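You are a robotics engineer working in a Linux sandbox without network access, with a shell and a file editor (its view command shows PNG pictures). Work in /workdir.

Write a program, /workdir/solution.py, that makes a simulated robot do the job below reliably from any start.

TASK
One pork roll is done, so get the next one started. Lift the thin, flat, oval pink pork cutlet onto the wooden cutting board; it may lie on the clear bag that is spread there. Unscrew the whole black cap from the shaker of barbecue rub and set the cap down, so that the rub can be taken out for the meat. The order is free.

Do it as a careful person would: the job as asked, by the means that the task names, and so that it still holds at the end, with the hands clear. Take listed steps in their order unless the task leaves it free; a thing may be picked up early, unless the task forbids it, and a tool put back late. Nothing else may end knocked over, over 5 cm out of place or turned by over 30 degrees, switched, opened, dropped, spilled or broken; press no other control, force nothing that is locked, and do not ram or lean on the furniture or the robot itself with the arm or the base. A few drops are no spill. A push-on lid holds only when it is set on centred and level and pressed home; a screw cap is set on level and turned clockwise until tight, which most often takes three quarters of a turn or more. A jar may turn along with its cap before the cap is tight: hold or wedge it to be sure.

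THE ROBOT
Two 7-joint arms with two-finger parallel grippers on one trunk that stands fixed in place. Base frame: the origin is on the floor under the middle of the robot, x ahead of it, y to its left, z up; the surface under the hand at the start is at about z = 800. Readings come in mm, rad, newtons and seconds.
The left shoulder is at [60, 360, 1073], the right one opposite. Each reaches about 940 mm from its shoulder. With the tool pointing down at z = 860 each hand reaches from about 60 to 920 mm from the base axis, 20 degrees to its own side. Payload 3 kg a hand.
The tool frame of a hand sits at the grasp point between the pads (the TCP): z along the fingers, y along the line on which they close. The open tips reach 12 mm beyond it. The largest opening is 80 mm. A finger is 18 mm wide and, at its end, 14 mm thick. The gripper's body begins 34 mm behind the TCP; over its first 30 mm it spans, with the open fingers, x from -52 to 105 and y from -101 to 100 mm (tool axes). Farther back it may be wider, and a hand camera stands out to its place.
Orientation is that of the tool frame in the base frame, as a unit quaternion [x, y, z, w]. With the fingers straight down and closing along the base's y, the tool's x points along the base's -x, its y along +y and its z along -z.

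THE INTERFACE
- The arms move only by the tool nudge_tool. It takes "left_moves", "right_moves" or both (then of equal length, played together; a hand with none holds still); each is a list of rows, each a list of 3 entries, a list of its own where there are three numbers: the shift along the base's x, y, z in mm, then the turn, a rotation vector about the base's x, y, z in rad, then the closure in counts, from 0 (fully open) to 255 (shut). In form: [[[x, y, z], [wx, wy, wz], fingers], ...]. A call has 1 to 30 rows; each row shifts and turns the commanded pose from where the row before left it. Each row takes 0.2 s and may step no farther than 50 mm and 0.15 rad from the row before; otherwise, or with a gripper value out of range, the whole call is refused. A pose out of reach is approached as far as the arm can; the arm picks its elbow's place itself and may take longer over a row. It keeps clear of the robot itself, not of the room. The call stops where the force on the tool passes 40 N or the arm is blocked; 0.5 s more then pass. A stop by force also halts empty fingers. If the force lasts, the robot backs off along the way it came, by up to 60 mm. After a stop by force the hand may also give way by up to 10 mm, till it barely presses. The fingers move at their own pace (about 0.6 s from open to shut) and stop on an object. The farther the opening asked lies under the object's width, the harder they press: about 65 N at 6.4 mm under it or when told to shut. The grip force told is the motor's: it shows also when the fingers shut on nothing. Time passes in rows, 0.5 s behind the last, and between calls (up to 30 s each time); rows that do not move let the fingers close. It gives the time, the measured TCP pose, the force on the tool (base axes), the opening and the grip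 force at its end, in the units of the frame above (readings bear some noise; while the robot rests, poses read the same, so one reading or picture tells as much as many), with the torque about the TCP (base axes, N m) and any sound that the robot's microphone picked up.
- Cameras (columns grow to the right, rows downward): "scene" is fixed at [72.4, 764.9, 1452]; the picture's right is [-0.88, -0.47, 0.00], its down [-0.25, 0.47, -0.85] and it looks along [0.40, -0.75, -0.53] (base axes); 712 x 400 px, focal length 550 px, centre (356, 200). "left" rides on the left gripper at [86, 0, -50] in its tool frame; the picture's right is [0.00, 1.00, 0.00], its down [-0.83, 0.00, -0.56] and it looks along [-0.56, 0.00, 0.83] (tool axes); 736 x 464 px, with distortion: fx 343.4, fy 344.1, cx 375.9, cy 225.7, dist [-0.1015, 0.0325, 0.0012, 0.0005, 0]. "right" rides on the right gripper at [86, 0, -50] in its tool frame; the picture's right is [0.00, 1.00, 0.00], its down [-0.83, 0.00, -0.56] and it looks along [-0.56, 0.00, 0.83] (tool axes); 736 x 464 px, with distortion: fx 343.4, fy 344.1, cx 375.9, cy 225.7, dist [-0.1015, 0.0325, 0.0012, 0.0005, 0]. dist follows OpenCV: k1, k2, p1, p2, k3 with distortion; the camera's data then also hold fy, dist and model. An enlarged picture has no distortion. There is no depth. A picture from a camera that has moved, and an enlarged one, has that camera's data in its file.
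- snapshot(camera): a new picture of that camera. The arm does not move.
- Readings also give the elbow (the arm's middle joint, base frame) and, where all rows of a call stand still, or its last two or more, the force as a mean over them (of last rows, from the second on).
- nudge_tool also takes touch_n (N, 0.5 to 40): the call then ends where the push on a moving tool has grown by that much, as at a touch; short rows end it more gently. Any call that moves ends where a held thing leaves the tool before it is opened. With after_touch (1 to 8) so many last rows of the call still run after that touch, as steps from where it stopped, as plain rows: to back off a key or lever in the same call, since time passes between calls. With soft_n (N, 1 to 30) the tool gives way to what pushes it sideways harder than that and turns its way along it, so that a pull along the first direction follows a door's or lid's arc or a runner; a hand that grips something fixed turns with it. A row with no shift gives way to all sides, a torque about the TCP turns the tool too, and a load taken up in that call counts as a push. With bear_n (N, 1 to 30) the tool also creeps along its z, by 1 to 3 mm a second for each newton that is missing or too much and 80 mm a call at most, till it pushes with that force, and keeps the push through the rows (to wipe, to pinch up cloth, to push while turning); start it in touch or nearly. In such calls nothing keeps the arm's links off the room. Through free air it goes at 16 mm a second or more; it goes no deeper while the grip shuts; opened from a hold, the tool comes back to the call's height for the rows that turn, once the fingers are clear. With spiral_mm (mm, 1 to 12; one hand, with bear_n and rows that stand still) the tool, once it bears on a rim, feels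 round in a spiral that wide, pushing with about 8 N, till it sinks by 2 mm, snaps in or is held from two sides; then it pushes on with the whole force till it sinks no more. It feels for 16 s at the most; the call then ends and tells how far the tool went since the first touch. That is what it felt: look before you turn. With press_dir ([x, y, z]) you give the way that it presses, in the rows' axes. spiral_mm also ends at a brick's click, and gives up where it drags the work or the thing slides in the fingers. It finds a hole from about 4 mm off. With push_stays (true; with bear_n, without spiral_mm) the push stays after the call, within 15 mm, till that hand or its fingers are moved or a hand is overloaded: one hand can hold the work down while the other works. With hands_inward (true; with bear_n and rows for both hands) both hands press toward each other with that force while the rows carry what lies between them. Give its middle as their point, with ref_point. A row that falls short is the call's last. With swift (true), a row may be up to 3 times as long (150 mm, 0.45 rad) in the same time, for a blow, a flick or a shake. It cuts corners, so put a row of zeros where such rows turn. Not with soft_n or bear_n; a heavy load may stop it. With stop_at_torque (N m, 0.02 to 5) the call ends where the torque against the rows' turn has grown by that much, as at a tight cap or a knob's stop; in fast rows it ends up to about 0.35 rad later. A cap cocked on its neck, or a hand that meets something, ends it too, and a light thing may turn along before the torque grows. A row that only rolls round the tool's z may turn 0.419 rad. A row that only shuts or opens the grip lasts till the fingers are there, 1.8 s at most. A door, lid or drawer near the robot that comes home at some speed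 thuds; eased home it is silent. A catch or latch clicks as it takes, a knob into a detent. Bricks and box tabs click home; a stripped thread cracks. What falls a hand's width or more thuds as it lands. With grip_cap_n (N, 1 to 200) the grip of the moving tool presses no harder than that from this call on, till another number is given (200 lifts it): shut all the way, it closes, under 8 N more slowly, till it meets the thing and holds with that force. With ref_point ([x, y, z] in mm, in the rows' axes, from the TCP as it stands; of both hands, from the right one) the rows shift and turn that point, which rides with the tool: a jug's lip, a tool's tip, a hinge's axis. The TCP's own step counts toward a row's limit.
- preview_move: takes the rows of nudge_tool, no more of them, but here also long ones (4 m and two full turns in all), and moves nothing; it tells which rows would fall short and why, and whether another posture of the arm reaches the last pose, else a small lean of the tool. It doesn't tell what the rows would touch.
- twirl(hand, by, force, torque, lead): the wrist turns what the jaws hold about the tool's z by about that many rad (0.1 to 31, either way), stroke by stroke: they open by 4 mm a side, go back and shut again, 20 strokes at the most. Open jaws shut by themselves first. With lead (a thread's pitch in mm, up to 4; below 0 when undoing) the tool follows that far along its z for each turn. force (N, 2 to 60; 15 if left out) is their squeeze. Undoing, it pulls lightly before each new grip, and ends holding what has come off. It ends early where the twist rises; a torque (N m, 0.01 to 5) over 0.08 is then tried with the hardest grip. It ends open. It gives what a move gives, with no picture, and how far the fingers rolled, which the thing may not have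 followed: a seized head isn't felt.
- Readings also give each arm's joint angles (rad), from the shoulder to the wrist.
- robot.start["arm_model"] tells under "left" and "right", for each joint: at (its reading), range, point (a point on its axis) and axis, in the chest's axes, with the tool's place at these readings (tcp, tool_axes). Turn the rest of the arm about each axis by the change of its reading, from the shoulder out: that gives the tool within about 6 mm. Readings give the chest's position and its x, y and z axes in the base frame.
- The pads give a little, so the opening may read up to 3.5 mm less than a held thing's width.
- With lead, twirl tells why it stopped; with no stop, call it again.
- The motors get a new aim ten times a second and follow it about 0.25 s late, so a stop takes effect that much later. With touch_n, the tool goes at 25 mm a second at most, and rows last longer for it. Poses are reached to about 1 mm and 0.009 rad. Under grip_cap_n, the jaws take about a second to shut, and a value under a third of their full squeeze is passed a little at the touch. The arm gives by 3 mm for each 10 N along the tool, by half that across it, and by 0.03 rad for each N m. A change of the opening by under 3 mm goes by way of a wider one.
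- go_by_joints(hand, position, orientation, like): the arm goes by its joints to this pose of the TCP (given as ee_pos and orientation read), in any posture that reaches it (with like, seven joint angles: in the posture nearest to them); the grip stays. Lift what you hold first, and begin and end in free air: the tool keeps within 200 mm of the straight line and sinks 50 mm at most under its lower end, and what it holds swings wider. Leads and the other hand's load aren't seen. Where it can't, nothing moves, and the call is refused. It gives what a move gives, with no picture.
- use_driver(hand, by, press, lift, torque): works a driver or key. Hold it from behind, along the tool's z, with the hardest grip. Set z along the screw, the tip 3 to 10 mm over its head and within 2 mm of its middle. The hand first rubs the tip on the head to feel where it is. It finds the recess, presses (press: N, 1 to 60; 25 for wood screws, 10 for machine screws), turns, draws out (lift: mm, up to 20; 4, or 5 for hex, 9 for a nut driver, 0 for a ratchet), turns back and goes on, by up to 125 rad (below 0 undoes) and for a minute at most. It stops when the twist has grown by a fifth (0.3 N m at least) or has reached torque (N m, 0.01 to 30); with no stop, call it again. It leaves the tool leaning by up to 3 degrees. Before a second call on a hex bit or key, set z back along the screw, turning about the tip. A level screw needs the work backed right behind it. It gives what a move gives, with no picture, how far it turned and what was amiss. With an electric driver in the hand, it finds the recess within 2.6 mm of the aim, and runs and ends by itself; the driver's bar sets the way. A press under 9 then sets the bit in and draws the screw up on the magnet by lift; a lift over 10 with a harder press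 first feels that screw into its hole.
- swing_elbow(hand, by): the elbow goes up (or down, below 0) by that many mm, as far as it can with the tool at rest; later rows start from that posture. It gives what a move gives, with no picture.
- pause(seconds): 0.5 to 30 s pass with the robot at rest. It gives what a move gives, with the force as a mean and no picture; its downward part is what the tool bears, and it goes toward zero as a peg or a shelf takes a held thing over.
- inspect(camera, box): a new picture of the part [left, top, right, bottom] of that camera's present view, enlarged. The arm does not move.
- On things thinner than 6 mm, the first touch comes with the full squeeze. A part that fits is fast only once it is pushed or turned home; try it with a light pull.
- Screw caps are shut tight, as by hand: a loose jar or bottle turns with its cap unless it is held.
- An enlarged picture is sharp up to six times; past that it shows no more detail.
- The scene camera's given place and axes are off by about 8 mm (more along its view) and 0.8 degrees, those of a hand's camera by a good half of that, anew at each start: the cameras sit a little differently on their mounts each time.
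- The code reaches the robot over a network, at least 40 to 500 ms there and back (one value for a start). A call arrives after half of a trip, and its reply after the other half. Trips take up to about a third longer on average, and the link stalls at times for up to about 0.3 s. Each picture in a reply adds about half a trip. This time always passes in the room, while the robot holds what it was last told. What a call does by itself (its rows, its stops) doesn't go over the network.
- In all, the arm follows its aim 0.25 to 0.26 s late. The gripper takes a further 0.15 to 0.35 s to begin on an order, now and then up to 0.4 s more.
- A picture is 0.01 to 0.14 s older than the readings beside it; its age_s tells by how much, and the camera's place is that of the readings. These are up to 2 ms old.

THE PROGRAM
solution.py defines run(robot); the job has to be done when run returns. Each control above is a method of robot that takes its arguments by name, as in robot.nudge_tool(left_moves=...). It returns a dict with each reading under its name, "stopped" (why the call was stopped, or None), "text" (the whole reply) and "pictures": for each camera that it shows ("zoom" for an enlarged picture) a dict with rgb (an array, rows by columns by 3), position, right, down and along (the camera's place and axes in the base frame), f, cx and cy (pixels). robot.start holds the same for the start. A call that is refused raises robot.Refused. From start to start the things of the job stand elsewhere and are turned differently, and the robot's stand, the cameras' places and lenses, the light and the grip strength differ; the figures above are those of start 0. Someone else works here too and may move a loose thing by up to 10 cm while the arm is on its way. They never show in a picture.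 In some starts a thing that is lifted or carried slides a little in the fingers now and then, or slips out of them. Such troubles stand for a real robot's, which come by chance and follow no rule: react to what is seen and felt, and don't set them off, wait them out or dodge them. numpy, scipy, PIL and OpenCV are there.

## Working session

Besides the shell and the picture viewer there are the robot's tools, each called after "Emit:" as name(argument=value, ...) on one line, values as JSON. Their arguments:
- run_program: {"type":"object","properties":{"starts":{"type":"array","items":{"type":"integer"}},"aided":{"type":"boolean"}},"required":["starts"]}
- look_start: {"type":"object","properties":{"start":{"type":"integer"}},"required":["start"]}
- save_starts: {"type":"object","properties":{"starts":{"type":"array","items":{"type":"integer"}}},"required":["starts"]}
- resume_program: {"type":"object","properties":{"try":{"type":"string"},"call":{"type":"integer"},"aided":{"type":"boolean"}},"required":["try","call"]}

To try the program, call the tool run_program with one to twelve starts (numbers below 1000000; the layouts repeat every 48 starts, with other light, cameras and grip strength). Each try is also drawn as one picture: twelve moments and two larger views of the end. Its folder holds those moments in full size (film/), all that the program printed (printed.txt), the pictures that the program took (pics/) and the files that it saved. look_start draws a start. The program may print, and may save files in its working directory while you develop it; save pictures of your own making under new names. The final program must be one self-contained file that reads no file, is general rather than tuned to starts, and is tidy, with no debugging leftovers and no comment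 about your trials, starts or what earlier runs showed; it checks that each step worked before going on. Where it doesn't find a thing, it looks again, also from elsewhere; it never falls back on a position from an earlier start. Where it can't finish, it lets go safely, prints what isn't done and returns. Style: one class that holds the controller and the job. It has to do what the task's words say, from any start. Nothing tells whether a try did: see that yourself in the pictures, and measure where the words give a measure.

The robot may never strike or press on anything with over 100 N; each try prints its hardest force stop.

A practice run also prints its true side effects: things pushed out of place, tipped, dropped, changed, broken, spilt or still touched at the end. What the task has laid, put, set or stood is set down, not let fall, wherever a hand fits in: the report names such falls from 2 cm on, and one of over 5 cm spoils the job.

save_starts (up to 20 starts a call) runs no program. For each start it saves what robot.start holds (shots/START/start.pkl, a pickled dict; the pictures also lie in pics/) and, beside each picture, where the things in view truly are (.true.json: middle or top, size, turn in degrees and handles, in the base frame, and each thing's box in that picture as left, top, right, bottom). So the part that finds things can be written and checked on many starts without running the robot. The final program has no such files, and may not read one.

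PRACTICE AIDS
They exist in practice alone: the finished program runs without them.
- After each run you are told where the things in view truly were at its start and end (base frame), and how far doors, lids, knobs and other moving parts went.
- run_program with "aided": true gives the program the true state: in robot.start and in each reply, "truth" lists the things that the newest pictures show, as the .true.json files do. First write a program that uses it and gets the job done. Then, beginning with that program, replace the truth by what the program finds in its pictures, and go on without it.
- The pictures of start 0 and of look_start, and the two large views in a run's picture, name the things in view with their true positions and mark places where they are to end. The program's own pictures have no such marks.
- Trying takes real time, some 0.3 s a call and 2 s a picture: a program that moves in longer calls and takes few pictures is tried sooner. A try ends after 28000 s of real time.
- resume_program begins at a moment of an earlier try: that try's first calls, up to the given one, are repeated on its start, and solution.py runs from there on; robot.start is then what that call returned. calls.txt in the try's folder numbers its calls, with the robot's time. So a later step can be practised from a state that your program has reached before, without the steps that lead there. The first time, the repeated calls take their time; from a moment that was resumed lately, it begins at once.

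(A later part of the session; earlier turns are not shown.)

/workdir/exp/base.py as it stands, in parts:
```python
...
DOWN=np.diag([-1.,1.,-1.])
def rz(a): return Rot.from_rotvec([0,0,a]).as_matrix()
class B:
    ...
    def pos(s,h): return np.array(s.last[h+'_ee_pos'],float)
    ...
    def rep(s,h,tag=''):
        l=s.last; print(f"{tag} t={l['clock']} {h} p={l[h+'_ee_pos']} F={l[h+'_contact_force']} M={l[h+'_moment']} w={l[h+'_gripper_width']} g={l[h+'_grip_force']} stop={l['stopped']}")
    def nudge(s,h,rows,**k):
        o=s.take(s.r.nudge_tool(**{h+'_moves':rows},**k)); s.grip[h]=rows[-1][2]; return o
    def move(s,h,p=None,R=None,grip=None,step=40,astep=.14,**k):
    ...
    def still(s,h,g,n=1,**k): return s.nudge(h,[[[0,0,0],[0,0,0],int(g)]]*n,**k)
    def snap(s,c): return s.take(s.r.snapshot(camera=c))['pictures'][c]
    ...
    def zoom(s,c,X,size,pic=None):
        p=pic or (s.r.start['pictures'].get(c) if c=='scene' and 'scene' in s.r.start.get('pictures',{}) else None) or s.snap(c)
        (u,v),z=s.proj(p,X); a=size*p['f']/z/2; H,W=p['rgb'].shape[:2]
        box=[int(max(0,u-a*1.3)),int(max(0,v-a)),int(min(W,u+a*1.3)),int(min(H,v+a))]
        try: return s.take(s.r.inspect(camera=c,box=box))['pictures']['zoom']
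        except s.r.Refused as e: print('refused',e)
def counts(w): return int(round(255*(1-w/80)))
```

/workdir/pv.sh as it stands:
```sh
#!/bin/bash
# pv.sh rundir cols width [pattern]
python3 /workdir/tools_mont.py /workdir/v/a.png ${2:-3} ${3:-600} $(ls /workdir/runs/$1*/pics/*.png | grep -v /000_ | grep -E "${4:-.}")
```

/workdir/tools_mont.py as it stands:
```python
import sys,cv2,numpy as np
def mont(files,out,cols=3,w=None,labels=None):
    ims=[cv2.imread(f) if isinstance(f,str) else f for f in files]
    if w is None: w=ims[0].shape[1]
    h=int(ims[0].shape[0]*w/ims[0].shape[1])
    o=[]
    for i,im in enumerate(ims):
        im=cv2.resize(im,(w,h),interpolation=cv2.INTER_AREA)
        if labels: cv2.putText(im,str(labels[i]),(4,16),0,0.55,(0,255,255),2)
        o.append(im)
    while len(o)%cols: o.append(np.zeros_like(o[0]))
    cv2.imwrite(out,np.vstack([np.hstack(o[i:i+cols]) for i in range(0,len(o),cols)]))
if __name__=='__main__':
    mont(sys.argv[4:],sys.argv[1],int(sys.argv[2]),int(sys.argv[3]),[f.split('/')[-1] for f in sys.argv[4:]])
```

Emit:
resume_program(try="runs/006_start5", call=15, aided=true)

```text
start 5: the program ran to its end; ended at 60 s after 31 calls; force stops 0; side effects: rub shaker is still touched; rub shaker/cap is still touched; picture: runs/008_start5/film.png
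truly, at the start (base frame, mm): pounded pork cutlet middle [399.0, 204.0, 804.0]; cutting board top [840.0, 287.0, 820.0], turned -90.0 degrees; barbecue rub shaker middle [350.0, -11.0, 865.0], turned -25.0 degrees; shaker flap middle [355.0, -16.0, 947.0], turned to 62.0 degrees (shut 0.0, open 130.0); black sifter cap middle [350.0, -11.0, 925.0], turned -25.0 degrees; sauce flip lid middle [659.0, -80.0, 991.0], turned to -0.0 degrees (shut 0.0, open 150.0); button middle [505.0, -30.0, 817.0], slid to -0.0 (shut 0.0, open 2.0); probe thermometer middle [505.0, -115.0, 808.0], turned -90.0 degrees; barbecue sauce bottle middle [660.0, -80.0, 893.0], turned -90.0 degrees; pastry brush middle [575.0, -160.0, 806.0], turned -90.0 degrees; slab of sliced bacon middle [604.0, 474.0, 826.0]; bacon wrapper middle [596.0, 498.0, 818.0]; steel sauce bowl middle [690.0, -185.0, 826.0], turned -90.0 degrees; clear zip bag middle [716.0, 287.0, 820.0]; tongs middle [518.0, -386.0, 815.0], turned -90.0 degrees
truly, at the end (base frame, mm): pounded pork cutlet middle [399.0, 204.0, 804.0]; cutting board top [840.0, 287.0, 820.0], turned -90.0 degrees; barbecue rub shaker middle [350.0, -11.0, 865.0], turned -25.0 degrees; black sifter cap middle [350.0, -11.0, 966.0], turned -71.0 degrees; shaker flap middle [350.0, -18.0, 989.0], turned to 61.9 degrees (shut 0.0, open 130.0); button middle [505.0, -30.0, 817.0], slid to -0.0 (shut 0.0, open 2.0); probe thermometer middle [505.0, -115.0, 808.0], turned -90.0 degrees; pastry brush middle [575.0, -160.0, 806.0], turned -90.0 degrees; steel sauce bowl middle [690.0, -185.0, 826.0], turned -90.0 degrees; tongs middle [518.0, -386.0, 815.0], turned -90.0 degrees
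truly, parts that move: shaker flap turns from 0 (shut) to 130 (open) degrees: 62 at the start, 61.9 to 62 on the way, 61.9 at the end; sauce flip lid turns from 0 (shut) to 150 (open) degrees: -0 at the start, -0 to -0 on the way, -0 at the end; button slides from 0 (shut) to 2 (open) mm: -0 at the start, -0 to -0 on the way, -0 at the end
2] w=54.6 g=53.0 stop=None
turn -81 t=26.2 right p=[350.0, -9.9, 936.2] F=[-1.0, -0.6, 0.5] M=[0.01, 0.0, 0.02] w=54.6 g=53.1 stop=None
pull t=27.6 right p=[350.1, -10.2, 936.6] F=[-2.1, -1.9, -5.1] M=[-0.03, 0.01, -0.01] w=54.6 g=52.6 stop=None
[-0.7, -0.7, -4.6] [0.59, 0.94, 3.77]
    [350.0, -11.0, 926.0] 38.0 0 [915.0, 938.0] [350.0, -11.0, 866.0] -25.0 0
shut t=31.5 right p=[350.4, -10.2, 935.8] F=[0.5, -1.0, -0.6] M=[0.02, 0.02, 0.02] w=54.4 g=31.1 stop=None
turn -81 t=32.9 right p=[349.8, -10.0, 936.5] F=[-0.2, -0.1, 0.2] M=[-0.01, -0.1, 0.0] w=54.3 g=31.5 stop=None
pull t=34.4 right p=[349.7, -10.2, 936.9] F=[-0.2, -1.0, -4.2] M=[0.02, -0.05, 0.04] w=54.3 g=31.4 stop=None
[-0.04, 0.27, -4.82] [0.29, -0.29, 3.72]
    [350.0, -11.0, 927.0] 100.0 0 [915.0, 938.0] [350.0, -11.0, 866.0] -25.0 0
shut t=38.4 right p=[350.2, -10.5, 936.1] F=[0.4, -0.7, 0.3] M=[-0.01, 0.01, -0.02] w=54.2 g=25.4 stop=None
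turn -81 t=39.9 right p=[349.7, -10.3, 936.8] F=[0.2, -0.8, -0.5] M=[-0.01, -0.02, -0.03] w=54.2 g=25.8 stop=None
pull t=41.3 right p=[349.4, -10.4, 937.1] F=[0.8, 0.0, -4.6] M=[-0.01, -0.02, 0.0] w=54.2 g=25.8 stop=None
[0.46, -0.01, -4.7] [-0.3, -0.07, 4.11]
    [350.0, -11.0, 927.0] 163.0 0 [916.0, 939.0] [350.0, -11.0, 866.0] -25.0 0
shut t=45.4 right p=[350.3, -10.0, 936.8] F=[1.0, -2.1, 0.6] M=[-0.09, -0.05, 0.01] w=55.0 g=26.2 stop=None
turn -81 t=46.8 right p=[349.7, -9.7, 937.4] F=[-0.2, 0.0, 2.9] M=[-0.02, 0.0, 0.02] w=55.0 g=25.8 stop=None
pull t=48.7 right p=[349.7, -10.0, 937.9] F=[-0.4, -1.0, -5.7] M=[0.0, -0.02, -0.03] w=54.9 g=31.0 stop=None
[-0.26, -0.19, -5.09] [0.17, 0.14, 4.33]
    [350.0, -11.0, 928.0] -133.0 0 [917.0, 939.0] [350.0, -11.0, 866.0] -25.0 0
shut t=52.8 right p=[350.5, -10.2, 937.0] F=[0.7, -0.1, -0.1] M=[0.01, -0.04, 0.03] w=55.2 g=26.0 stop=None
turn -81 t=54.2 right p=[350.1, -10.1, 937.3] F=[-0.6, 0.1, -0.3] M=[-0.02, -0.02, 0.01] w=55.2 g=26.3 stop=None
pull t=55.6 right p=[349.8, -10.3, 940.8] F=[0.2, -0.3, -0.6] M=[-0.03, 0.01, -0.02] w=55.2 g=26.6 stop=None
[0.3, -0.06, -0.17] [-0.05, 0.4, 3.3]
    [350.0, -11.0, 931.0] -71.0 0 [920.0, 942.0] [350.0, -11.0, 865.0] -25.0 0
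 t=57.3 right p=[349.9, -10.2, 950.6] F=[0.1, 0.4, 0.3] M=[-0.01, -0.03, 0.0] w=55.2 g=25.3 stop=None
 t=59.7 right p=[349.6, -10.2, 975.3] F=[0.4, -0.8, 0.1] M=[0.02, -0.03, 0.0] w=55.2 g=31.2 stop=None
{'name': 'black sifter cap', 'centre': [350.0, -11.0, 966.0], 'size': [55.0, 55.0, 22.0], 'yaw': -71.0, 'tilt': 0, 'foot_top_z': [955.0, 977.0]}
```

```bash
cd /workdir; cat runs/008*/printed.txt | cut -c1-170; python3 tools_mont.py v/a.png 3 500 $(ls runs/008*/pics/*.png | tail -3)
```

```text
 t=22.0 left p=[351.0, -7.5, 858.9] F=[-0.3, 0.0, -0.2] M=[-0.03, 0.0, 0.0] w=53.1 g=51.9 stop=None
 t=23.1 right p=[350.0, -10.3, 935.2] F=[0.4, 0.2, -0.2] M=[0.02, 0.01, 0.01] w=80.1 g=0.2 stop=None
 t=23.1 left p=[351.0, -7.5, 858.9] F=[0.3, 0.7, 0.0] M=[-0.03, -0.03, 0.01] w=53.1 g=52.4 stop=None
shut t=24.8 right p=[350.2, -10.4, 935.3] F=[-0.4, -0.3, -1.2] M=[0.01, 0.05, -0.02] w=54.6 g=53.0 stop=None
turn -81 t=26.2 right p=[350.0, -9.9, 936.2] F=[-1.0, -0.6, 0.5] M=[0.01, 0.0, 0.02] w=54.6 g=53.1 stop=None
pull t=27.6 right p=[350.1, -10.2, 936.6] F=[-2.1, -1.9, -5.1] M=[-0.03, 0.01, -0.01] w=54.6 g=52.6 stop=None
[-0.7, -0.7, -4.6] [0.59, 0.94, 3.77]
    [350.0, -11.0, 926.0] 38.0 0 [915.0, 938.0] [350.0, -11.0, 866.0] -25.0 0
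shut t=31.5 right p=[350.4, -10.2, 935.8] F=[0.5, -1.0, -0.6] M=[0.02, 0.02, 0.02] w=54.4 g=31.1 stop=None
turn -81 t=32.9 right p=[349.8, -10.0, 936.5] F=[-0.2, -0.1, 0.2] M=[-0.01, -0.1, 0.0] w=54.3 g=31.5 stop=None
pull t=34.4 right p=[349.7, -10.2, 936.9] F=[-0.2, -1.0, -4.2] M=[0.02, -0.05, 0.04] w=54.3 g=31.4 stop=None
[-0.04, 0.27, -4.82] [0.29, -0.29, 3.72]
    [350.0, -11.0, 927.0] 100.0 0 [915.0, 938.0] [350.0, -11.0, 866.0] -25.0 0
shut t=38.4 right p=[350.2, -10.5, 936.1] F=[0.4, -0.7, 0.3] M=[-0.01, 0.01, -0.02] w=54.2 g=25.4 stop=None
turn -81 t=39.9 right p=[349.7, -10.3, 936.8] F=[0.2, -0.8, -0.5] M=[-0.01, -0.02, -0.03] w=54.2 g=25.8 stop=None
pull t=41.3 right p=[349.4, -10.4, 937.1] F=[0.8, 0.0, -4.6] M=[-0.01, -0.02, 0.0] w=54.2 g=25.8 stop=None
[0.46, -0.01, -4.7] [-0.3, -0.07, 4.11]
    [350.0, -11.0, 927.0] 163.0 0 [916.0, 939.0] [350.0, -11.0, 866.0] -25.0 0
shut t=45.4 right p=[350.3, -10.0, 936.8] F=[1.0, -2.1, 0.6] M=[-0.09, -0.05, 0.01] w=55.0 g=26.2 stop=None
turn -81 t=46.8 right p=[349.7, -9.7, 937.4] F=[-0.2, 0.0, 2.9] M=[-0.02, 0.0, 0.02] w=55.0 g=25.8 stop=None
pull t=48.7 right p=[349.7, -10.0, 937.9] F=[-0.4, -1.0, -5.7] M=[0.0, -0.02, -0.03] w=54.9 g=31.0 stop=None
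[-0.26, -0.19, -5.09] [0.17, 0.14, 4.33]
    [350.0, -11.0, 928.0] -133.0 0 [917.0, 939.0] [350.0, -11.0, 866.0] -25.0 0
shut t=52.8 right p=[350.5, -10.2, 937.0] F=[0.7, -0.1, -0.1] M=[0.01, -0.04, 0.03] w=55.2 g=26.0 stop=None
turn -81 t=54.2 right p=[350.1, -10.1, 937.3] F=[-0.6, 0.1, -0.3] M=[-0.02, -0.02, 0.01] w=55.2 g=26.3 stop=None
pull t=55.6 right p=[349.8, -10.3, 940.8] F=[0.2, -0.3, -0.6] M=[-0.03, 0.01, -0.02] w=55.2 g=26.6 stop=None
[0.3, -0.06, -0.17] [-0.05, 0.4, 3.3]
    [350.0, -11.0, 931.0] -71.0 0 [920.0, 942.0] [350.0, -11.0, 865.0] -25.0 0
 t=57.3 right p=[349.9, -10.2, 950.6] F=[0.1, 0.4, 0.3] M=[-0.01, -0.03, 0.0] w=55.2 g=25.3 stop=None
 t=59.7 right p=[349.6, -10.2, 975.3] F=[0.4, -0.8, 0.1] M=[0.02, -0.03, 0.0] w=55.2 g=31.2 stop=None
{'name': 'black sifter cap', 'centre': [350.0, -11.0, 966.0], 'size': [55.0, 55.0, 22.0], 'yaw': -71.0, 'tilt': 0, 'foot_top_z': [955.0, 977.0]}
```

View /workdir/v/a.png

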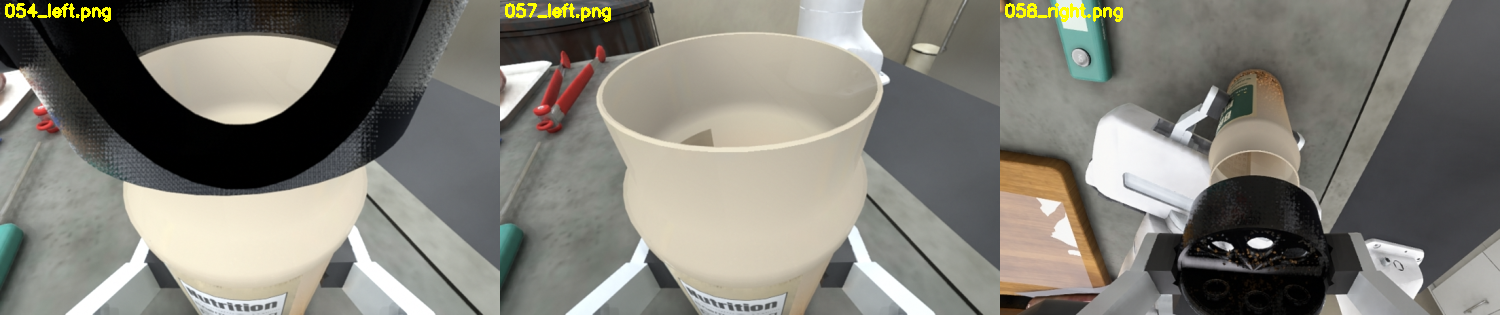

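```bash
cd /workdir; cat > exp/e5.py <<'E'
def run(robot):
    b=B(robot)
    c=np.array(b.truth['pounded pork cutlet']['centre']); g=np.array([c[0]+290,c[1]+60,820])
    def tr(): print('   ',{k:v for k,v in b.truth['pounded pork cutlet'].items() if k!='name'}, b.truth.get('clear zip bag',{}).get('corners'))
    o=b.move('left',[c[0],c[1],900],DOWN,grip=counts(45)); b.rep('left')
    o=b.move('left',[c[0],c[1],835],DOWN); b.rep('left')
    o=b.move('left',[c[0],c[1],805],DOWN,step=5,touch_n=4); b.rep('left')
    o=b.still('left',counts(45),2,bear_n=8); b.rep('left','bear')
    o=b.still('left',255,6,bear_n=8,grip_cap_n=20); b.rep('left','pinch')
    b.snap('left')
    b.zoom('scene',c+[0,0,30],200)
    o=b.move('left',b.pos('left')+[0,0,90],step=15); b.rep('left','lift')
    b.zoom('scene',c+[0,0,60],200);tr()
    b.snap('left')
    o=b.move('left',[g[0],g[1],b.pos('left')[2]],step=25); b.rep('left','over')
    b.zoom('scene',g+[0,0,40],200);tr()
    b.snap('left')
    o=b.move('left',[g[0],g[1],865],step=8); b.rep('left','down')
    b.zoom('scene',g+[0,0,40],200);tr()
    o=b.move('left',[g[0],g[1],835],step=5,touch_n=3); b.rep('left','touch')
    b.zoom('scene',g+[0,0,40],200);tr()
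    b.snap('left')
    b.move('left',b.pos('left')+[0,0,2]); b.still('left',counts(45)); b.rep('left','open')
    o=b.move('left',b.pos('left')+[0,0,120],step=20); b.rep('left','up')
    b.zoom('scene',g+[0,0,40],200);tr()
    b.snap('left')
E
cat exp/base.py exp/e5.py > solution.py
```

```text
(no output)
```

Emit:
run_program(starts=[3], aided=true)

```text
start 3: the program ran to its end; ended at 32 s after 23 calls; force stops 0; side effects: none; picture: runs/009_start3/film.png
truly, at the start (base frame, mm): pounded pork cutlet middle [399.0, 304.0, 804.0]; cutting board top [840.0, 387.0, 820.0], turned -90.0 degrees; barbecue rub shaker middle [410.0, 162.0, 865.0], turned -11.0 degrees; sauce flip lid middle [659.0, 20.0, 991.0], turned to -0.0 degrees (shut 0.0, open 150.0); shaker flap middle [416.0, 159.0, 947.0], turned to 62.0 degrees (shut 0.0, open 130.0); black sifter cap middle [410.0, 162.0, 925.0], turned -11.0 degrees; barbecue sauce bottle middle [660.0, 20.0, 893.0], turned -90.0 degrees; button middle [505.0, 70.0, 817.0], slid to -0.0 (shut 0.0, open 2.0); probe thermometer middle [505.0, -15.0, 808.0], turned -90.0 degrees; pastry brush middle [575.0, -60.0, 806.0], turned -90.0 degrees; steel sauce bowl middle [690.0, -85.0, 826.0], turned -90.0 degrees; slab of sliced bacon middle [604.0, 574.0, 826.0]; bacon wrapper middle [596.0, 598.0, 818.0]; tongs middle [518.0, -286.0, 815.0], turned -90.0 degrees
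truly, at the end (base frame, mm): pounded pork cutlet middle [398.0, 306.0, 804.0]; cutting board top [840.0, 387.0, 820.0], turned -90.0 degrees; barbecue rub shaker middle [410.0, 162.0, 865.0], turned -11.0 degrees; clear zip bag middle [716.0, 387.0, 820.0]; bamboo cutting board middle [840.0, 387.0, 810.0], turned -92.0 degrees; sauce flip lid middle [659.0, 20.0, 991.0], turned to -0.0 degrees (shut 0.0, open 150.0); shaker flap middle [416.0, 159.0, 947.0], turned to 62.0 degrees (shut 0.0, open 130.0); slab of sliced bacon middle [604.0, 574.0, 826.0]; black sifter cap middle [410.0, 162.0, 925.0], turned -11.0 degrees; pickle slice middle [946.0, 401.0, 845.0], turned -90.0 degrees; bacon wrapper middle [596.0, 598.0, 818.0]; pickle slice middle [949.0, 401.0, 837.0], turned 88.0 degrees; pickle slice middle [951.0, 402.0, 828.0], turned -98.0 degrees; pickle slice middle [951.0, 439.0, 845.0], turned 80.0 degrees; pickle slice middle [952.0, 438.0, 837.0], turned -88.0 degrees; barbecue sauce bottle middle [660.0, 20.0, 893.0], turned -90.0 degrees
truly, parts that move: sauce flip lid turns from 0 (shut) to 150 (open) degrees: -0 at the start, -0 to -0 on the way, -0 at the end; shaker flap turns from 0 (shut) to 130 (open) degrees: 62 at the start, 62 to 62 on the way, 62 at the end; button slides from 0 (shut) to 2 (open) mm: -0 at the start, -0 to -0 on the way, -0 at the end
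 -0.1] M=[0.02, -0.04, 0.02] w=44.8 g=0.1 stop=None
 t=5.1 left p=[400.2, 303.7, 820.3] F=[0.6, -0.1, 2.1] M=[-0.04, 0.0, -0.01] w=44.8 g=0.1 stop=stopped in row 5 (left hand): the force on the tool changed by as much as was asked; the commanded pose now lies on the row's line, as far along as the tool got
bear t=6.3 left p=[400.5, 303.6, 819.3] F=[-0.8, -0.2, 7.5] M=[0.0, 0.05, 0.02] w=44.8 g=0.1 stop=None
pinch t=13.2 left p=[400.4, 303.1, 819.8] F=[0.4, -0.6, 8.7] M=[0.01, 0.01, 0.0] w=0.6 g=9.7 stop=None
lift t=15.5 left p=[400.0, 303.3, 845.1] F=[-0.9, -0.7, 1.4] M=[-0.08, -0.04, 0.02] w=0.0 g=0.1 stop=stopped in row 4 (left hand): the held thing left the tool; the commanded pose is now the measured one
    {'centre': [398.0, 306.0, 804.0], 'corners': [[425.0, 233.0, 804.0], [441.0, 356.0, 804.0], [355.0, 358.0, 804.0], [366.0, 248.0, 804.0]], 'top_z': 809.0} [[854.0, 511.0, 820.0], [605.0, 535.0, 820.0], [579.0, 263.0, 820.0], [828.0, 239.0, 820.0]]
over t=19.8 left p=[689.0, 365.0, 843.4] F=[-0.1, 0.0, 0.3] M=[0.01, -0.03, 0.01] w=0.0 g=0.0 stop=None
    {'centre': [398.0, 306.0, 804.0], 'corners': [[425.0, 233.0, 804.0], [441.0, 356.0, 804.0], [355.0, 358.0, 804.0], [366.0, 248.0, 804.0]], 'top_z': 809.0} [[854.0, 511.0, 820.0], [605.0, 535.0, 820.0], [579.0, 263.0, 820.0], [828.0, 239.0, 820.0]]
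down t=22.3 left p=[689.4, 363.7, 865.8] F=[0.1, -0.2, -0.1] M=[-0.02, 0.0, 0.02] w=0.0 g=0.0 stop=None
    {'centre': [398.0, 306.0, 804.0], 'corners': [[425.0, 233.0, 804.0], [441.0, 356.0, 804.0], [355.0, 358.0, 804.0], [366.0, 248.0, 804.0]], 'top_z': 809.0} [[854.0, 511.0, 820.0], [605.0, 535.0, 820.0], [579.0, 263.0, 820.0], [828.0, 239.0, 820.0]]
touch t=25.2 left p=[689.0, 363.5, 835.5] F=[0.0, -0.7, 0.2] M=[0.0, -0.01, 0.0] w=0.0 g=0.0 stop=None
    {'centre': [398.0, 306.0, 804.0], 'corners': [[425.0, 233.0, 804.0], [441.0, 356.0, 804.0], [355.0, 358.0, 804.0], [366.0, 248.0, 804.0]], 'top_z': 809.0} [[854.0, 511.0, 820.0], [605.0, 535.0, 820.0], [579.0, 263.0, 820.0], [828.0, 239.0, 820.0]]
open t=28.7 left p=[688.9, 363.6, 836.5] F=[0.6, 0.0, 0.2] M=[-0.01, -0.02, -0.03] w=44.5 g=0.1 stop=None
up t=30.8 left p=[689.4, 364.1, 955.5] F=[0.2, -0.6, -0.9] M=[-0.02, 0.01, -0.01] w=44.5 g=0.0 stop=None
    {'centre': [398.0, 306.0, 804.0], 'corners': [[425.0, 233.0, 804.0], [441.0, 356.0, 804.0], [355.0, 358.0, 804.0], [366.0, 248.0, 804.0]], 'top_z': 809.0} [[854.0, 511.0, 820.0], [605.0, 535.0, 820.0], [579.0, 263.0, 820.0], [828.0, 239.0, 820.0]]
```

```bash
cd /workdir; cat runs/009*/printed.txt | cut -c1-330; ./pv.sh 009 4 490
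```

```text
 t=1.9 left p=[397.4, 303.6, 900.3] F=[0.0, 0.4, 0.8] M=[-0.01, -0.02, 0.0] w=44.8 g=0.0 stop=None
 t=3.2 left p=[400.0, 305.1, 835.7] F=[-0.8, 0.8, -0.1] M=[0.02, -0.04, 0.02] w=44.8 g=0.1 stop=None
 t=5.1 left p=[400.2, 303.7, 820.3] F=[0.6, -0.1, 2.1] M=[-0.04, 0.0, -0.01] w=44.8 g=0.1 stop=stopped in row 5 (left hand): the force on the tool changed by as much as was asked; the commanded pose now lies on the row's line, as far along as the tool got
bear t=6.3 left p=[400.5, 303.6, 819.3] F=[-0.8, -0.2, 7.5] M=[0.0, 0.05, 0.02] w=44.8 g=0.1 stop=None
pinch t=13.2 left p=[400.4, 303.1, 819.8] F=[0.4, -0.6, 8.7] M=[0.01, 0.01, 0.0] w=0.6 g=9.7 stop=None
lift t=15.5 left p=[400.0, 303.3, 845.1] F=[-0.9, -0.7, 1.4] M=[-0.08, -0.04, 0.02] w=0.0 g=0.1 stop=stopped in row 4 (left hand): the held thing left the tool; the commanded pose is now the measured one
    {'centre': [398.0, 306.0, 804.0], 'corners': [[425.0, 233.0, 804.0], [441.0, 356.0, 804.0], [355.0, 358.0, 804.0], [366.0, 248.0, 804.0]], 'top_z': 809.0} [[854.0, 511.0, 820.0], [605.0, 535.0, 820.0], [579.0, 263.0, 820.0], [828.0, 239.0, 820.0]]
over t=19.8 left p=[689.0, 365.0, 843.4] F=[-0.1, 0.0, 0.3] M=[0.01, -0.03, 0.01] w=0.0 g=0.0 stop=None
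    {'centre': [398.0, 306.0, 804.0], 'corners': [[425.0, 233.0, 804.0], [441.0, 356.0, 804.0], [355.0, 358.0, 804.0], [366.0, 248.0, 804.0]], 'top_z': 809.0} [[854.0, 511.0, 820.0], [605.0, 535.0, 820.0], [579.0, 263.0, 820.0], [828.0, 239.0, 820.0]]
down t=22.3 left p=[689.4, 363.7, 865.8] F=[0.1, -0.2, -0.1] M=[-0.02, 0.0, 0.02] w=0.0 g=0.0 stop=None
    {'centre': [398.0, 306.0, 804.0], 'corners': [[425.0, 233.0, 804.0], [441.0, 356.0, 804.0], [355.0, 358.0, 804.0], [366.0, 248.0, 804.0]], 'top_z': 809.0} [[854.0, 511.0, 820.0], [605.0, 535.0, 820.0], [579.0, 263.0, 820.0], [828.0, 239.0, 820.0]]
touch t=25.2 left p=[689.0, 363.5, 835.5] F=[0.0, -0.7, 0.2] M=[0.0, -0.01, 0.0] w=0.0 g=0.0 stop=None
    {'centre': [398.0, 306.0, 804.0], 'corners': [[425.0, 233.0, 804.0], [441.0, 356.0, 804.0], [355.0, 358.0, 804.0], [366.0, 248.0, 804.0]], 'top_z': 809.0} [[854.0, 511.0, 820.0], [605.0, 535.0, 820.0], [579.0, 263.0, 820.0], [828.0, 239.0, 820.0]]
open t=28.7 left p=[688.9, 363.6, 836.5] F=[0.6, 0.0, 0.2] M=[-0.01, -0.02, -0.03] w=44.5 g=0.1 stop=None
up t=30.8 left p=[689.4, 364.1, 955.5] F=[0.2, -0.6, -0.9] M=[-0.02, 0.01, -0.01] w=44.5 g=0.0 stop=None
    {'centre': [398.0, 306.0, 804.0], 'corners': [[425.0, 233.0, 804.0], [441.0, 356.0, 804.0], [355.0, 358.0, 804.0], [366.0, 248.0, 804.0]], 'top_z': 809.0} [[854.0, 511.0, 820.0], [605.0, 535.0, 820.0], [579.0, 263.0, 820.0], [828.0, 239.0, 820.0]]
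```

View /workdir/v/a.png

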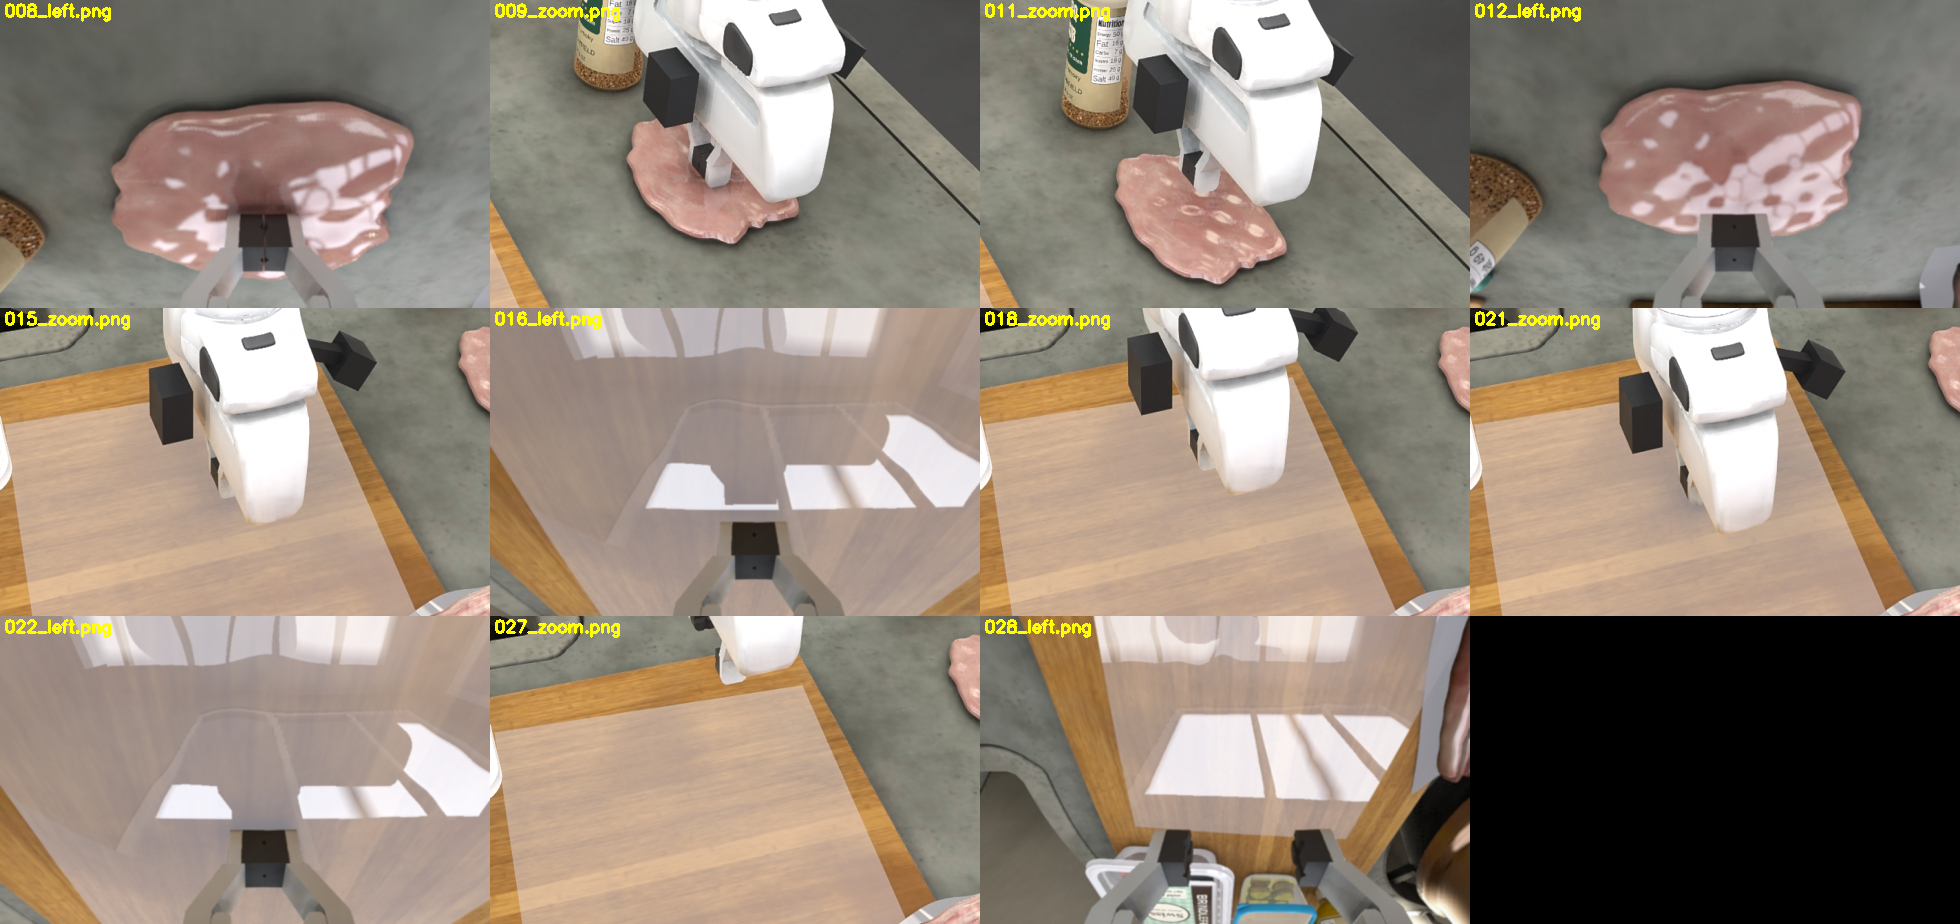

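```bash
cd /workdir; cat > exp/e6.py <<'E'
def trial(b,off,yaw,w,bear,cap,tag):
    b.snap('left'); t=b.truth['pounded pork cutlet']; c=np.array(t['centre'])
    R=rz(np.radians(yaw))@DOWN; x,y=c[0]+off[0],c[1]+off[1]
    b.move('left',[x,y,880],R,grip=counts(w))
    b.move('left',[x,y,830],R)
    b.move('left',[x,y,800],R,step=5,touch_n=3); z0=b.pos('left')[2]
    b.still('left',counts(w),2,bear_n=bear); z1=b.pos('left')[2]
    b.still('left',255,4,bear_n=bear,grip_cap_n=cap); l=dict(b.last)
    b.snap('left')
    o=b.move('left',b.pos('left')+[0,0,100],step=12); l2=dict(b.last)
    b.zoom('scene',c+[0,0,60],200); t=b.truth['pounded pork cutlet']
    print(tag,off,yaw,w,bear,cap,'z',z0,z1,l['left_ee_pos'][2],'w',l['left_gripper_width'],l['left_grip_force'],'->',l2['left_gripper_width'],l2['left_grip_force'],'LOST' if o['stopped'] else 'held',t['centre'],t['top_z'],[k[2] for k in t['corners']])
    if not o['stopped']:
        b.move('left',[x,y,824],R,step=8)
    b.still('left',counts(w))
    b.move('left',[c[0]-20,c[1],930],DOWN)
def run(robot):
    b=B(robot)
    c=np.array(b.truth['pounded pork cutlet']['centre'])
    b.move('left',[c[0]-20,c[1],930],DOWN)
    for i,a in enumerate([((0,0),0,80,8,200),((0,0),0,80,18,200),((0,0),0,45,18,200),((0,0),90,80,8,200),((0,-45),90,80,8,200),((0,55),0,70,8,200),((20,0),90,70,8,200)]):
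        trial(b,*a,i)
    b.snap('left'); print(b.truth['pounded pork cutlet'])
E
cat exp/base.py exp/e6.py > solution.py
```

```text
(no output)
```

Emit:
run_program(starts=[20], aided=true)

```text
start 20: the program ran to its end; ended at 115 s after 82 calls; force stops 0; side effects: none; picture: runs/010_start20/film.png
truly, at the start (base frame, mm): pounded pork cutlet middle [399.0, 304.0, 804.0]; cutting board top [840.0, 387.0, 820.0], turned -90.0 degrees; barbecue rub shaker middle [313.0, -59.0, 865.0], turned 177.0 degrees; sauce flip lid middle [659.0, 20.0, 991.0], turned to -0.0 degrees (shut 0.0, open 150.0); barbecue sauce bottle middle [660.0, 20.0, 893.0], turned -90.0 degrees; shaker flap middle [307.0, -57.0, 947.0], turned to 62.0 degrees (shut 0.0, open 130.0); black sifter cap middle [313.0, -59.0, 925.0], turned 177.0 degrees; pastry brush middle [575.0, -60.0, 806.0], turned -90.0 degrees; probe thermometer middle [505.0, -15.0, 808.0], turned -90.0 degrees; button middle [505.0, 70.0, 817.0], slid to -0.0 (shut 0.0, open 2.0); steel sauce bowl middle [690.0, -85.0, 826.0], turned -90.0 degrees; slab of sliced bacon middle [604.0, 574.0, 826.0]; bacon wrapper middle [596.0, 598.0, 818.0]; tongs middle [518.0, -286.0, 815.0], turned -90.0 degrees; bacon-wrapped pork roll middle [630.0, -292.0, 826.0]; clear zip bag middle [716.0, 387.0, 820.0]
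truly, at the end (base frame, mm): pounded pork cutlet middle [405.0, 319.0, 804.0]; cutting board top [840.0, 387.0, 820.0], turned -90.0 degrees; barbecue rub shaker middle [313.0, -59.0, 865.0], turned 177.0 degrees; sauce flip lid middle [659.0, 20.0, 991.0], turned to -0.0 degrees (shut 0.0, open 150.0); barbecue sauce bottle middle [660.0, 20.0, 893.0], turned -90.0 degrees; shaker flap middle [307.0, -57.0, 947.0], turned to 62.0 degrees (shut 0.0, open 130.0); black sifter cap middle [313.0, -59.0, 925.0], turned 177.0 degrees; button middle [505.0, 70.0, 817.0], slid to -0.0 (shut 0.0, open 2.0); pastry brush middle [575.0, -60.0, 806.0], turned -90.0 degrees; probe thermometer middle [505.0, -15.0, 808.0], turned -90.0 degrees; steel sauce bowl middle [690.0, -85.0, 826.0], turned -90.0 degrees; slab of sliced bacon middle [604.0, 574.0, 826.0]; clear zip bag middle [716.0, 387.0, 820.0]; bacon wrapper middle [596.0, 598.0, 818.0]; tongs middle [518.0, -286.0, 815.0], turned -90.0 degrees; bacon-wrapped pork roll middle [630.0, -292.0, 826.0]
truly, parts that move: sauce flip lid turns from 0 (shut) to 150 (open) degrees: -0 at the start, -0 to -0 on the way, -0 at the end; shaker flap turns from 0 (shut) to 130 (open) degrees: 62 at the start, 62 to 62 on the way, 62 at the end; button slides from 0 (shut) to 2 (open) mm: -0 at the start, -0 to -0 on the way, -0 at the end
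0 (0, 0) 0 80 8 200 z 820.1 819.4 819.7 w 0.0 45.3 -> 0.0 45.8 LOST [399.0, 306.0, 804.0] 809.0 [804.0, 804.0, 804.0, 805.0]
1 (0, 0) 0 80 18 200 z 820.5 817.9 818.3 w 2.9 12.5 -> 0.0 46.1 LOST [400.0, 291.0, 804.0] 810.0 [805.0, 804.0, 805.0, 804.0]
2 (0, 0) 0 45 18 200 z 820.5 818.4 818.7 w 1.0 14.6 -> 0.6 13.8 held [400.0, 289.0, 896.0] 903.0 [898.0, 896.0, 892.0, 898.0]
3 (0, 0) 90 80 8 200 z 820.4 819.2 819.8 w 0.0 40.4 -> 0.0 38.9 LOST [406.0, 293.0, 804.0] 809.0 [804.0, 805.0, 805.0, 805.0]
4 (0, -45) 90 80 8 200 z 817.9 816.7 818.8 w 0.5 55.1 -> 0.5 54.8 held [407.0, 282.0, 880.0] 908.0 [862.0, 846.0, 872.0, 905.0]
5 (0, 55) 0 70 8 200 z 820.2 818.9 818.8 w 0.0 45.9 -> 0.0 46.4 LOST [409.0, 316.0, 804.0] 810.0 [805.0, 805.0, 803.0, 804.0]
6 (20, 0) 90 70 8 200 z 820.4 819.0 819.8 w 0.0 41.6 -> 0.0 43.1 held [428.0, 321.0, 864.0] 908.0 [888.0, 840.0, 827.0, 847.0]
{'name': 'pounded pork cutlet', 'centre': [405.0, 319.0, 804.0], 'corners': [[417.0, 246.0, 804.0], [454.0, 361.0, 804.0], [369.0, 374.0, 805.0], [365.0, 275.0, 803.0]], 'top_z': 810.0}
```

```bash
cd /workdir; ./pv.sh 010 6 330
```

```text
(no output)
```

View /workdir/v/a.png

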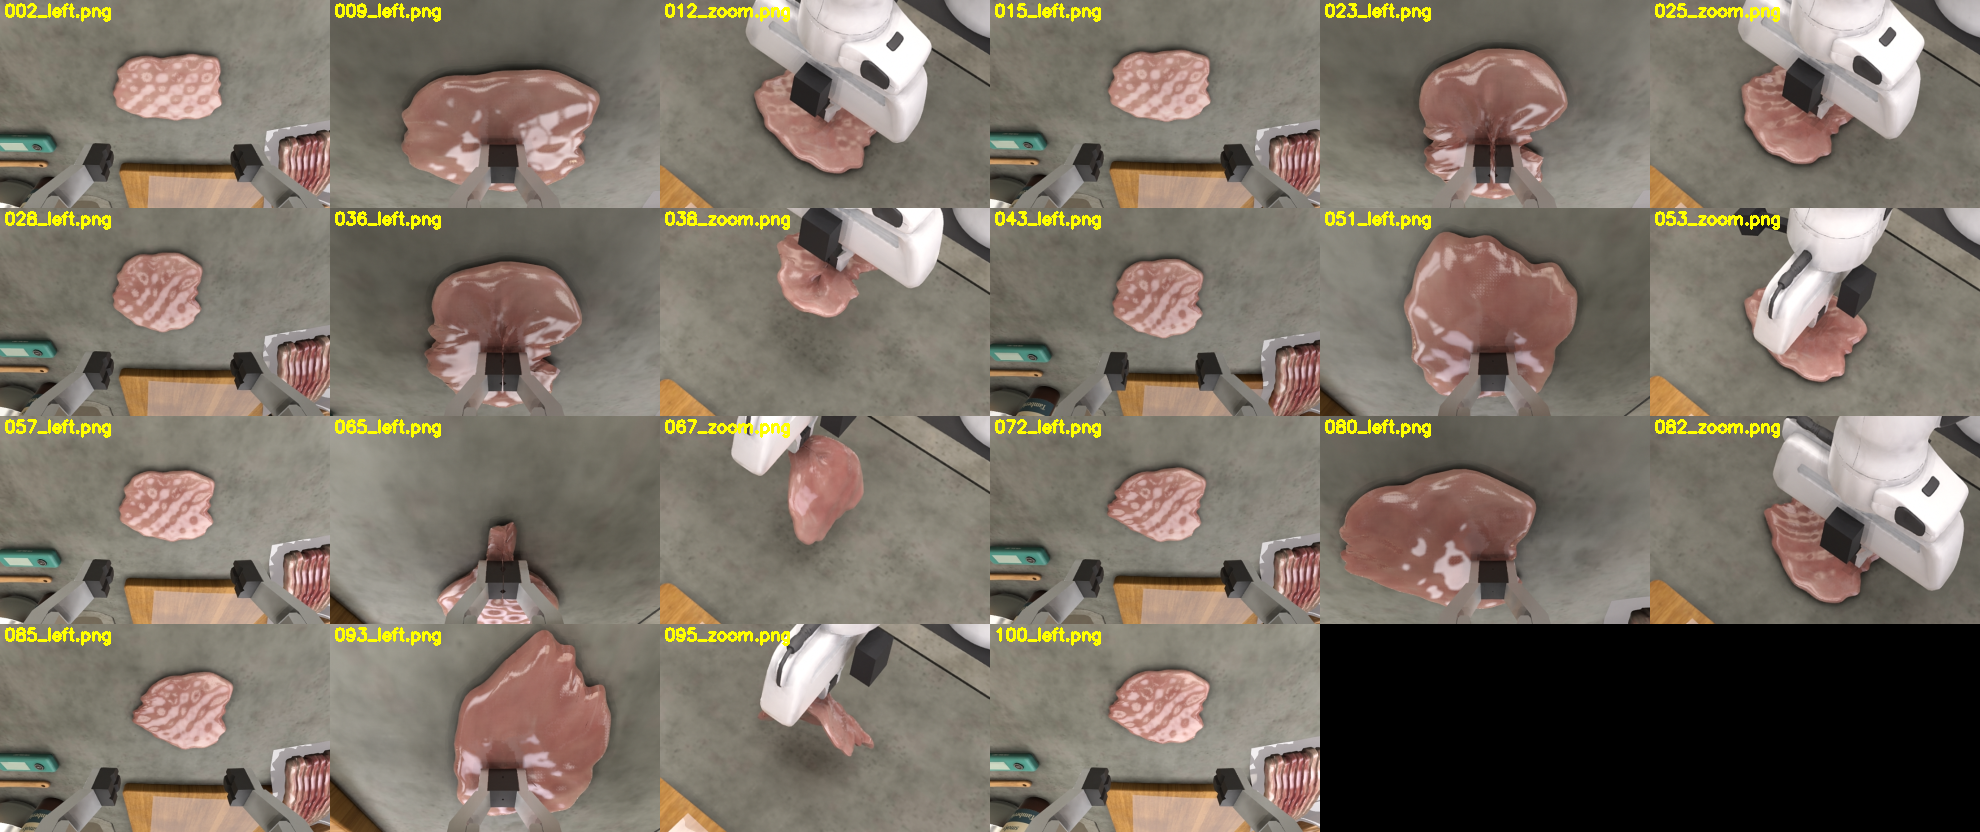

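```bash
cd /workdir; cat > tools_rect.py <<'E'
import cv2,json,numpy as np
def load(f):
    p=json.load(open(f[:-3]+'json')); p={k:(np.array(v) if isinstance(v,list) else v) for k,v in p.items()}; p['rgb']=cv2.imread(f)[:,:,::-1].copy(); return p
def project(p,X):
    v=np.asarray(X,float)-p['position']; z=v@p['along']; x=v@p['right']/z; y=v@p['down']/z
    if 'dist' in p:
        k1,k2,p1,p2,k3=p['dist']; r=x*x+y*y; s=1+k1*r+k2*r*r+k3*r**3
        x,y=x*s+2*p1*x*y+p2*(r+2*x*x),y*s+p1*(r+2*y*y)+2*p2*x*y
    return p['cx']+p['f']*x,p['cy']+p.get('fy',p['f'])*y,z
def top(p,c,half,z,s=3):
    a=np.arange(half,-half,-1/s); X,Y=np.meshgrid(c[0]+a,c[1]+a,indexing='ij')
    u,v,_=project(p,np.stack([X,Y,0*X+z],-1)); return cv2.remap(p['rgb'][:,:,::-1].copy(),u.astype('f4'),v.astype('f4'),cv2.INTER_CUBIC)
E
python3 - <<'E'
from tools_rect import *
o=[]
for f,c in (('runs/010_start20/pics/002_left.png',(399,304)),('runs/010_start20/pics/015_left.png',(399,304)),('runs/010_start20/pics/028_left.png',(399,304))):
    im=top(load(f),c,100,806)
    for k in range(0,600,30): cv2.line(im,(k,0),(k,600),(0,255,0) if k!=300 else (0,0,255)); cv2.line(im,(0,k),(600,k),(0,255,0) if k!=300 else (0,0,255))
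    o.append(im)
cv2.imwrite('v/a.png',np.hstack(o))
E
```

```text
(no output)
```

View /workdir/v/a.png

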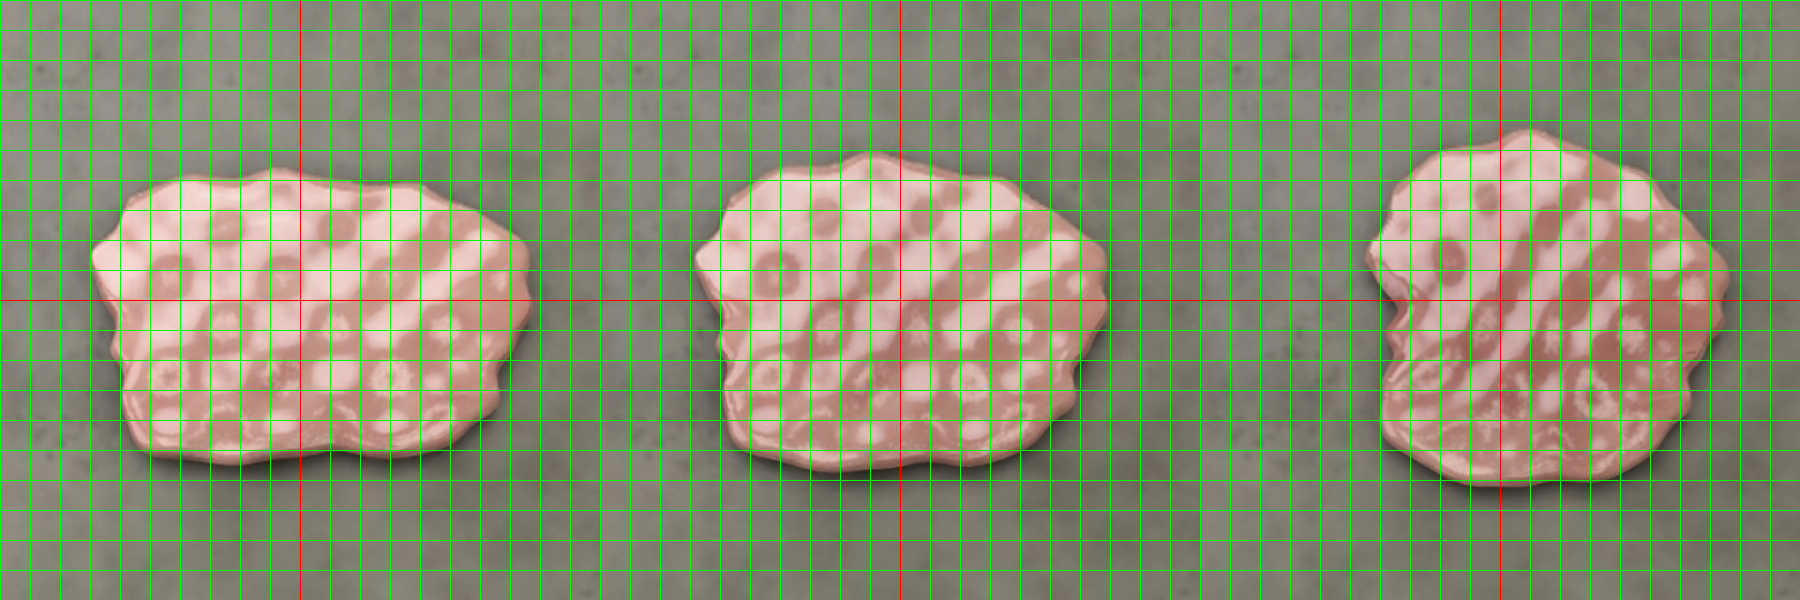

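```bash
cd /workdir; cat > mkvar.py <<'E'
import pickle,sys
def keys(starts): return {s:pickle.load(open(f'/workdir/shots/{s}/start.pkl','rb'))['left_ee_pos'] for s in starts}
E
cat > exp/e7.py <<'E'
def trial(b,off,yaw,tilt,w,bear,stages,cap):
    t=b.truth['pounded pork cutlet']; c=np.array(t['centre'])
    R=rz(np.radians(yaw))@DOWN@Rot.from_rotvec([np.radians(tilt),0,0]).as_matrix(); x,y=c[0]+off[0],c[1]+off[1]
    b.move('left',[x,y,900],R,grip=counts(w))
    b.move('left',[x,y,832],R)
    b.move('left',[x,y,800],R,step=5,touch_n=3); s=f"z0 {b.pos('left')[2]} "
    b.still('left',counts(w),2,bear_n=bear); s+=f"z1 {b.pos('left')[2]} "
    for k in stages:
        b.still('left',counts(k),4,bear_n=bear,grip_cap_n=cap); l=dict(b.last); s+=f"[{l['left_ee_pos'][2]} w{l['left_gripper_width']} g{l['left_grip_force']} F{l['left_contact_force'][2]}] "
    b.snap('left')
    o=b.move('left',b.pos('left')+[0,0,110],step=12); l2=dict(b.last); g=b.grip['left']
    b.zoom('scene',c+[0,0,60],200); t=b.truth['pounded pork cutlet']
    s+=f"-> w{l2['left_gripper_width']} g{l2['left_grip_force']} {'LOST' if o['stopped'] else 'held'} {t['centre']} {[k[2] for k in t['corners']]}"
    if not o['stopped']:
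        o=b.nudge('left',[[[0,0,d],[0,0,0],g] for d in (45,-45,45,-45,45,-45)]+[[[d,0,0],[0,0,0],g] for d in (45,-45,45,-45)]); b.still('left',g,15)
        b.zoom('scene',c+[0,0,60],200); t=b.truth['pounded pork cutlet']
        s+=f" shake {o['stopped']} {t['centre']}"
        b.move('left',[x,y,824],R,step=8)
    else: b.zoom('scene',c+[0,0,60],200)
    b.still('left',counts(w))
    b.move('left',b.pos('left')+[0,0,40])
    b.move('left',[c[0]-20,c[1],930],DOWN); b.snap('left')
    print(off,yaw,tilt,w,bear,stages,cap,s)
def run(robot):
    b=B(robot)
    k=min(VAR,key=lambda k:np.linalg.norm(np.array(KEYS[k])-b.pos('left')))
    trial(b,*VAR[k])
E
cat > mk7.py <<'E'
from mkvar import keys
import sys
VAR=eval(sys.argv[1])
open('solution.py','w').write(open('exp/base.py').read()+f'VAR={VAR}\nKEYS={keys(VAR)}\n'+open('exp/e7.py').read())
print(list(VAR))
E
python3 mk7.py "{7:((0,0),0,0,30,20,[0],200),8:((0,0),0,0,45,25,[0],200),10:((0,0),90,0,50,25,[0],200),11:((0,0),0,0,45,25,[25,6],200),13:((0,-60),90,0,80,3,[10],200),14:((0,-60),90,0,80,3,[0],20),16:((-25,0),90,7,55,15,[0],20),20:((-25,0),90,-7,55,15,[0],20)}"
```

```text
[7, 8, 10, 11, 13, 14, 16, 20]
```

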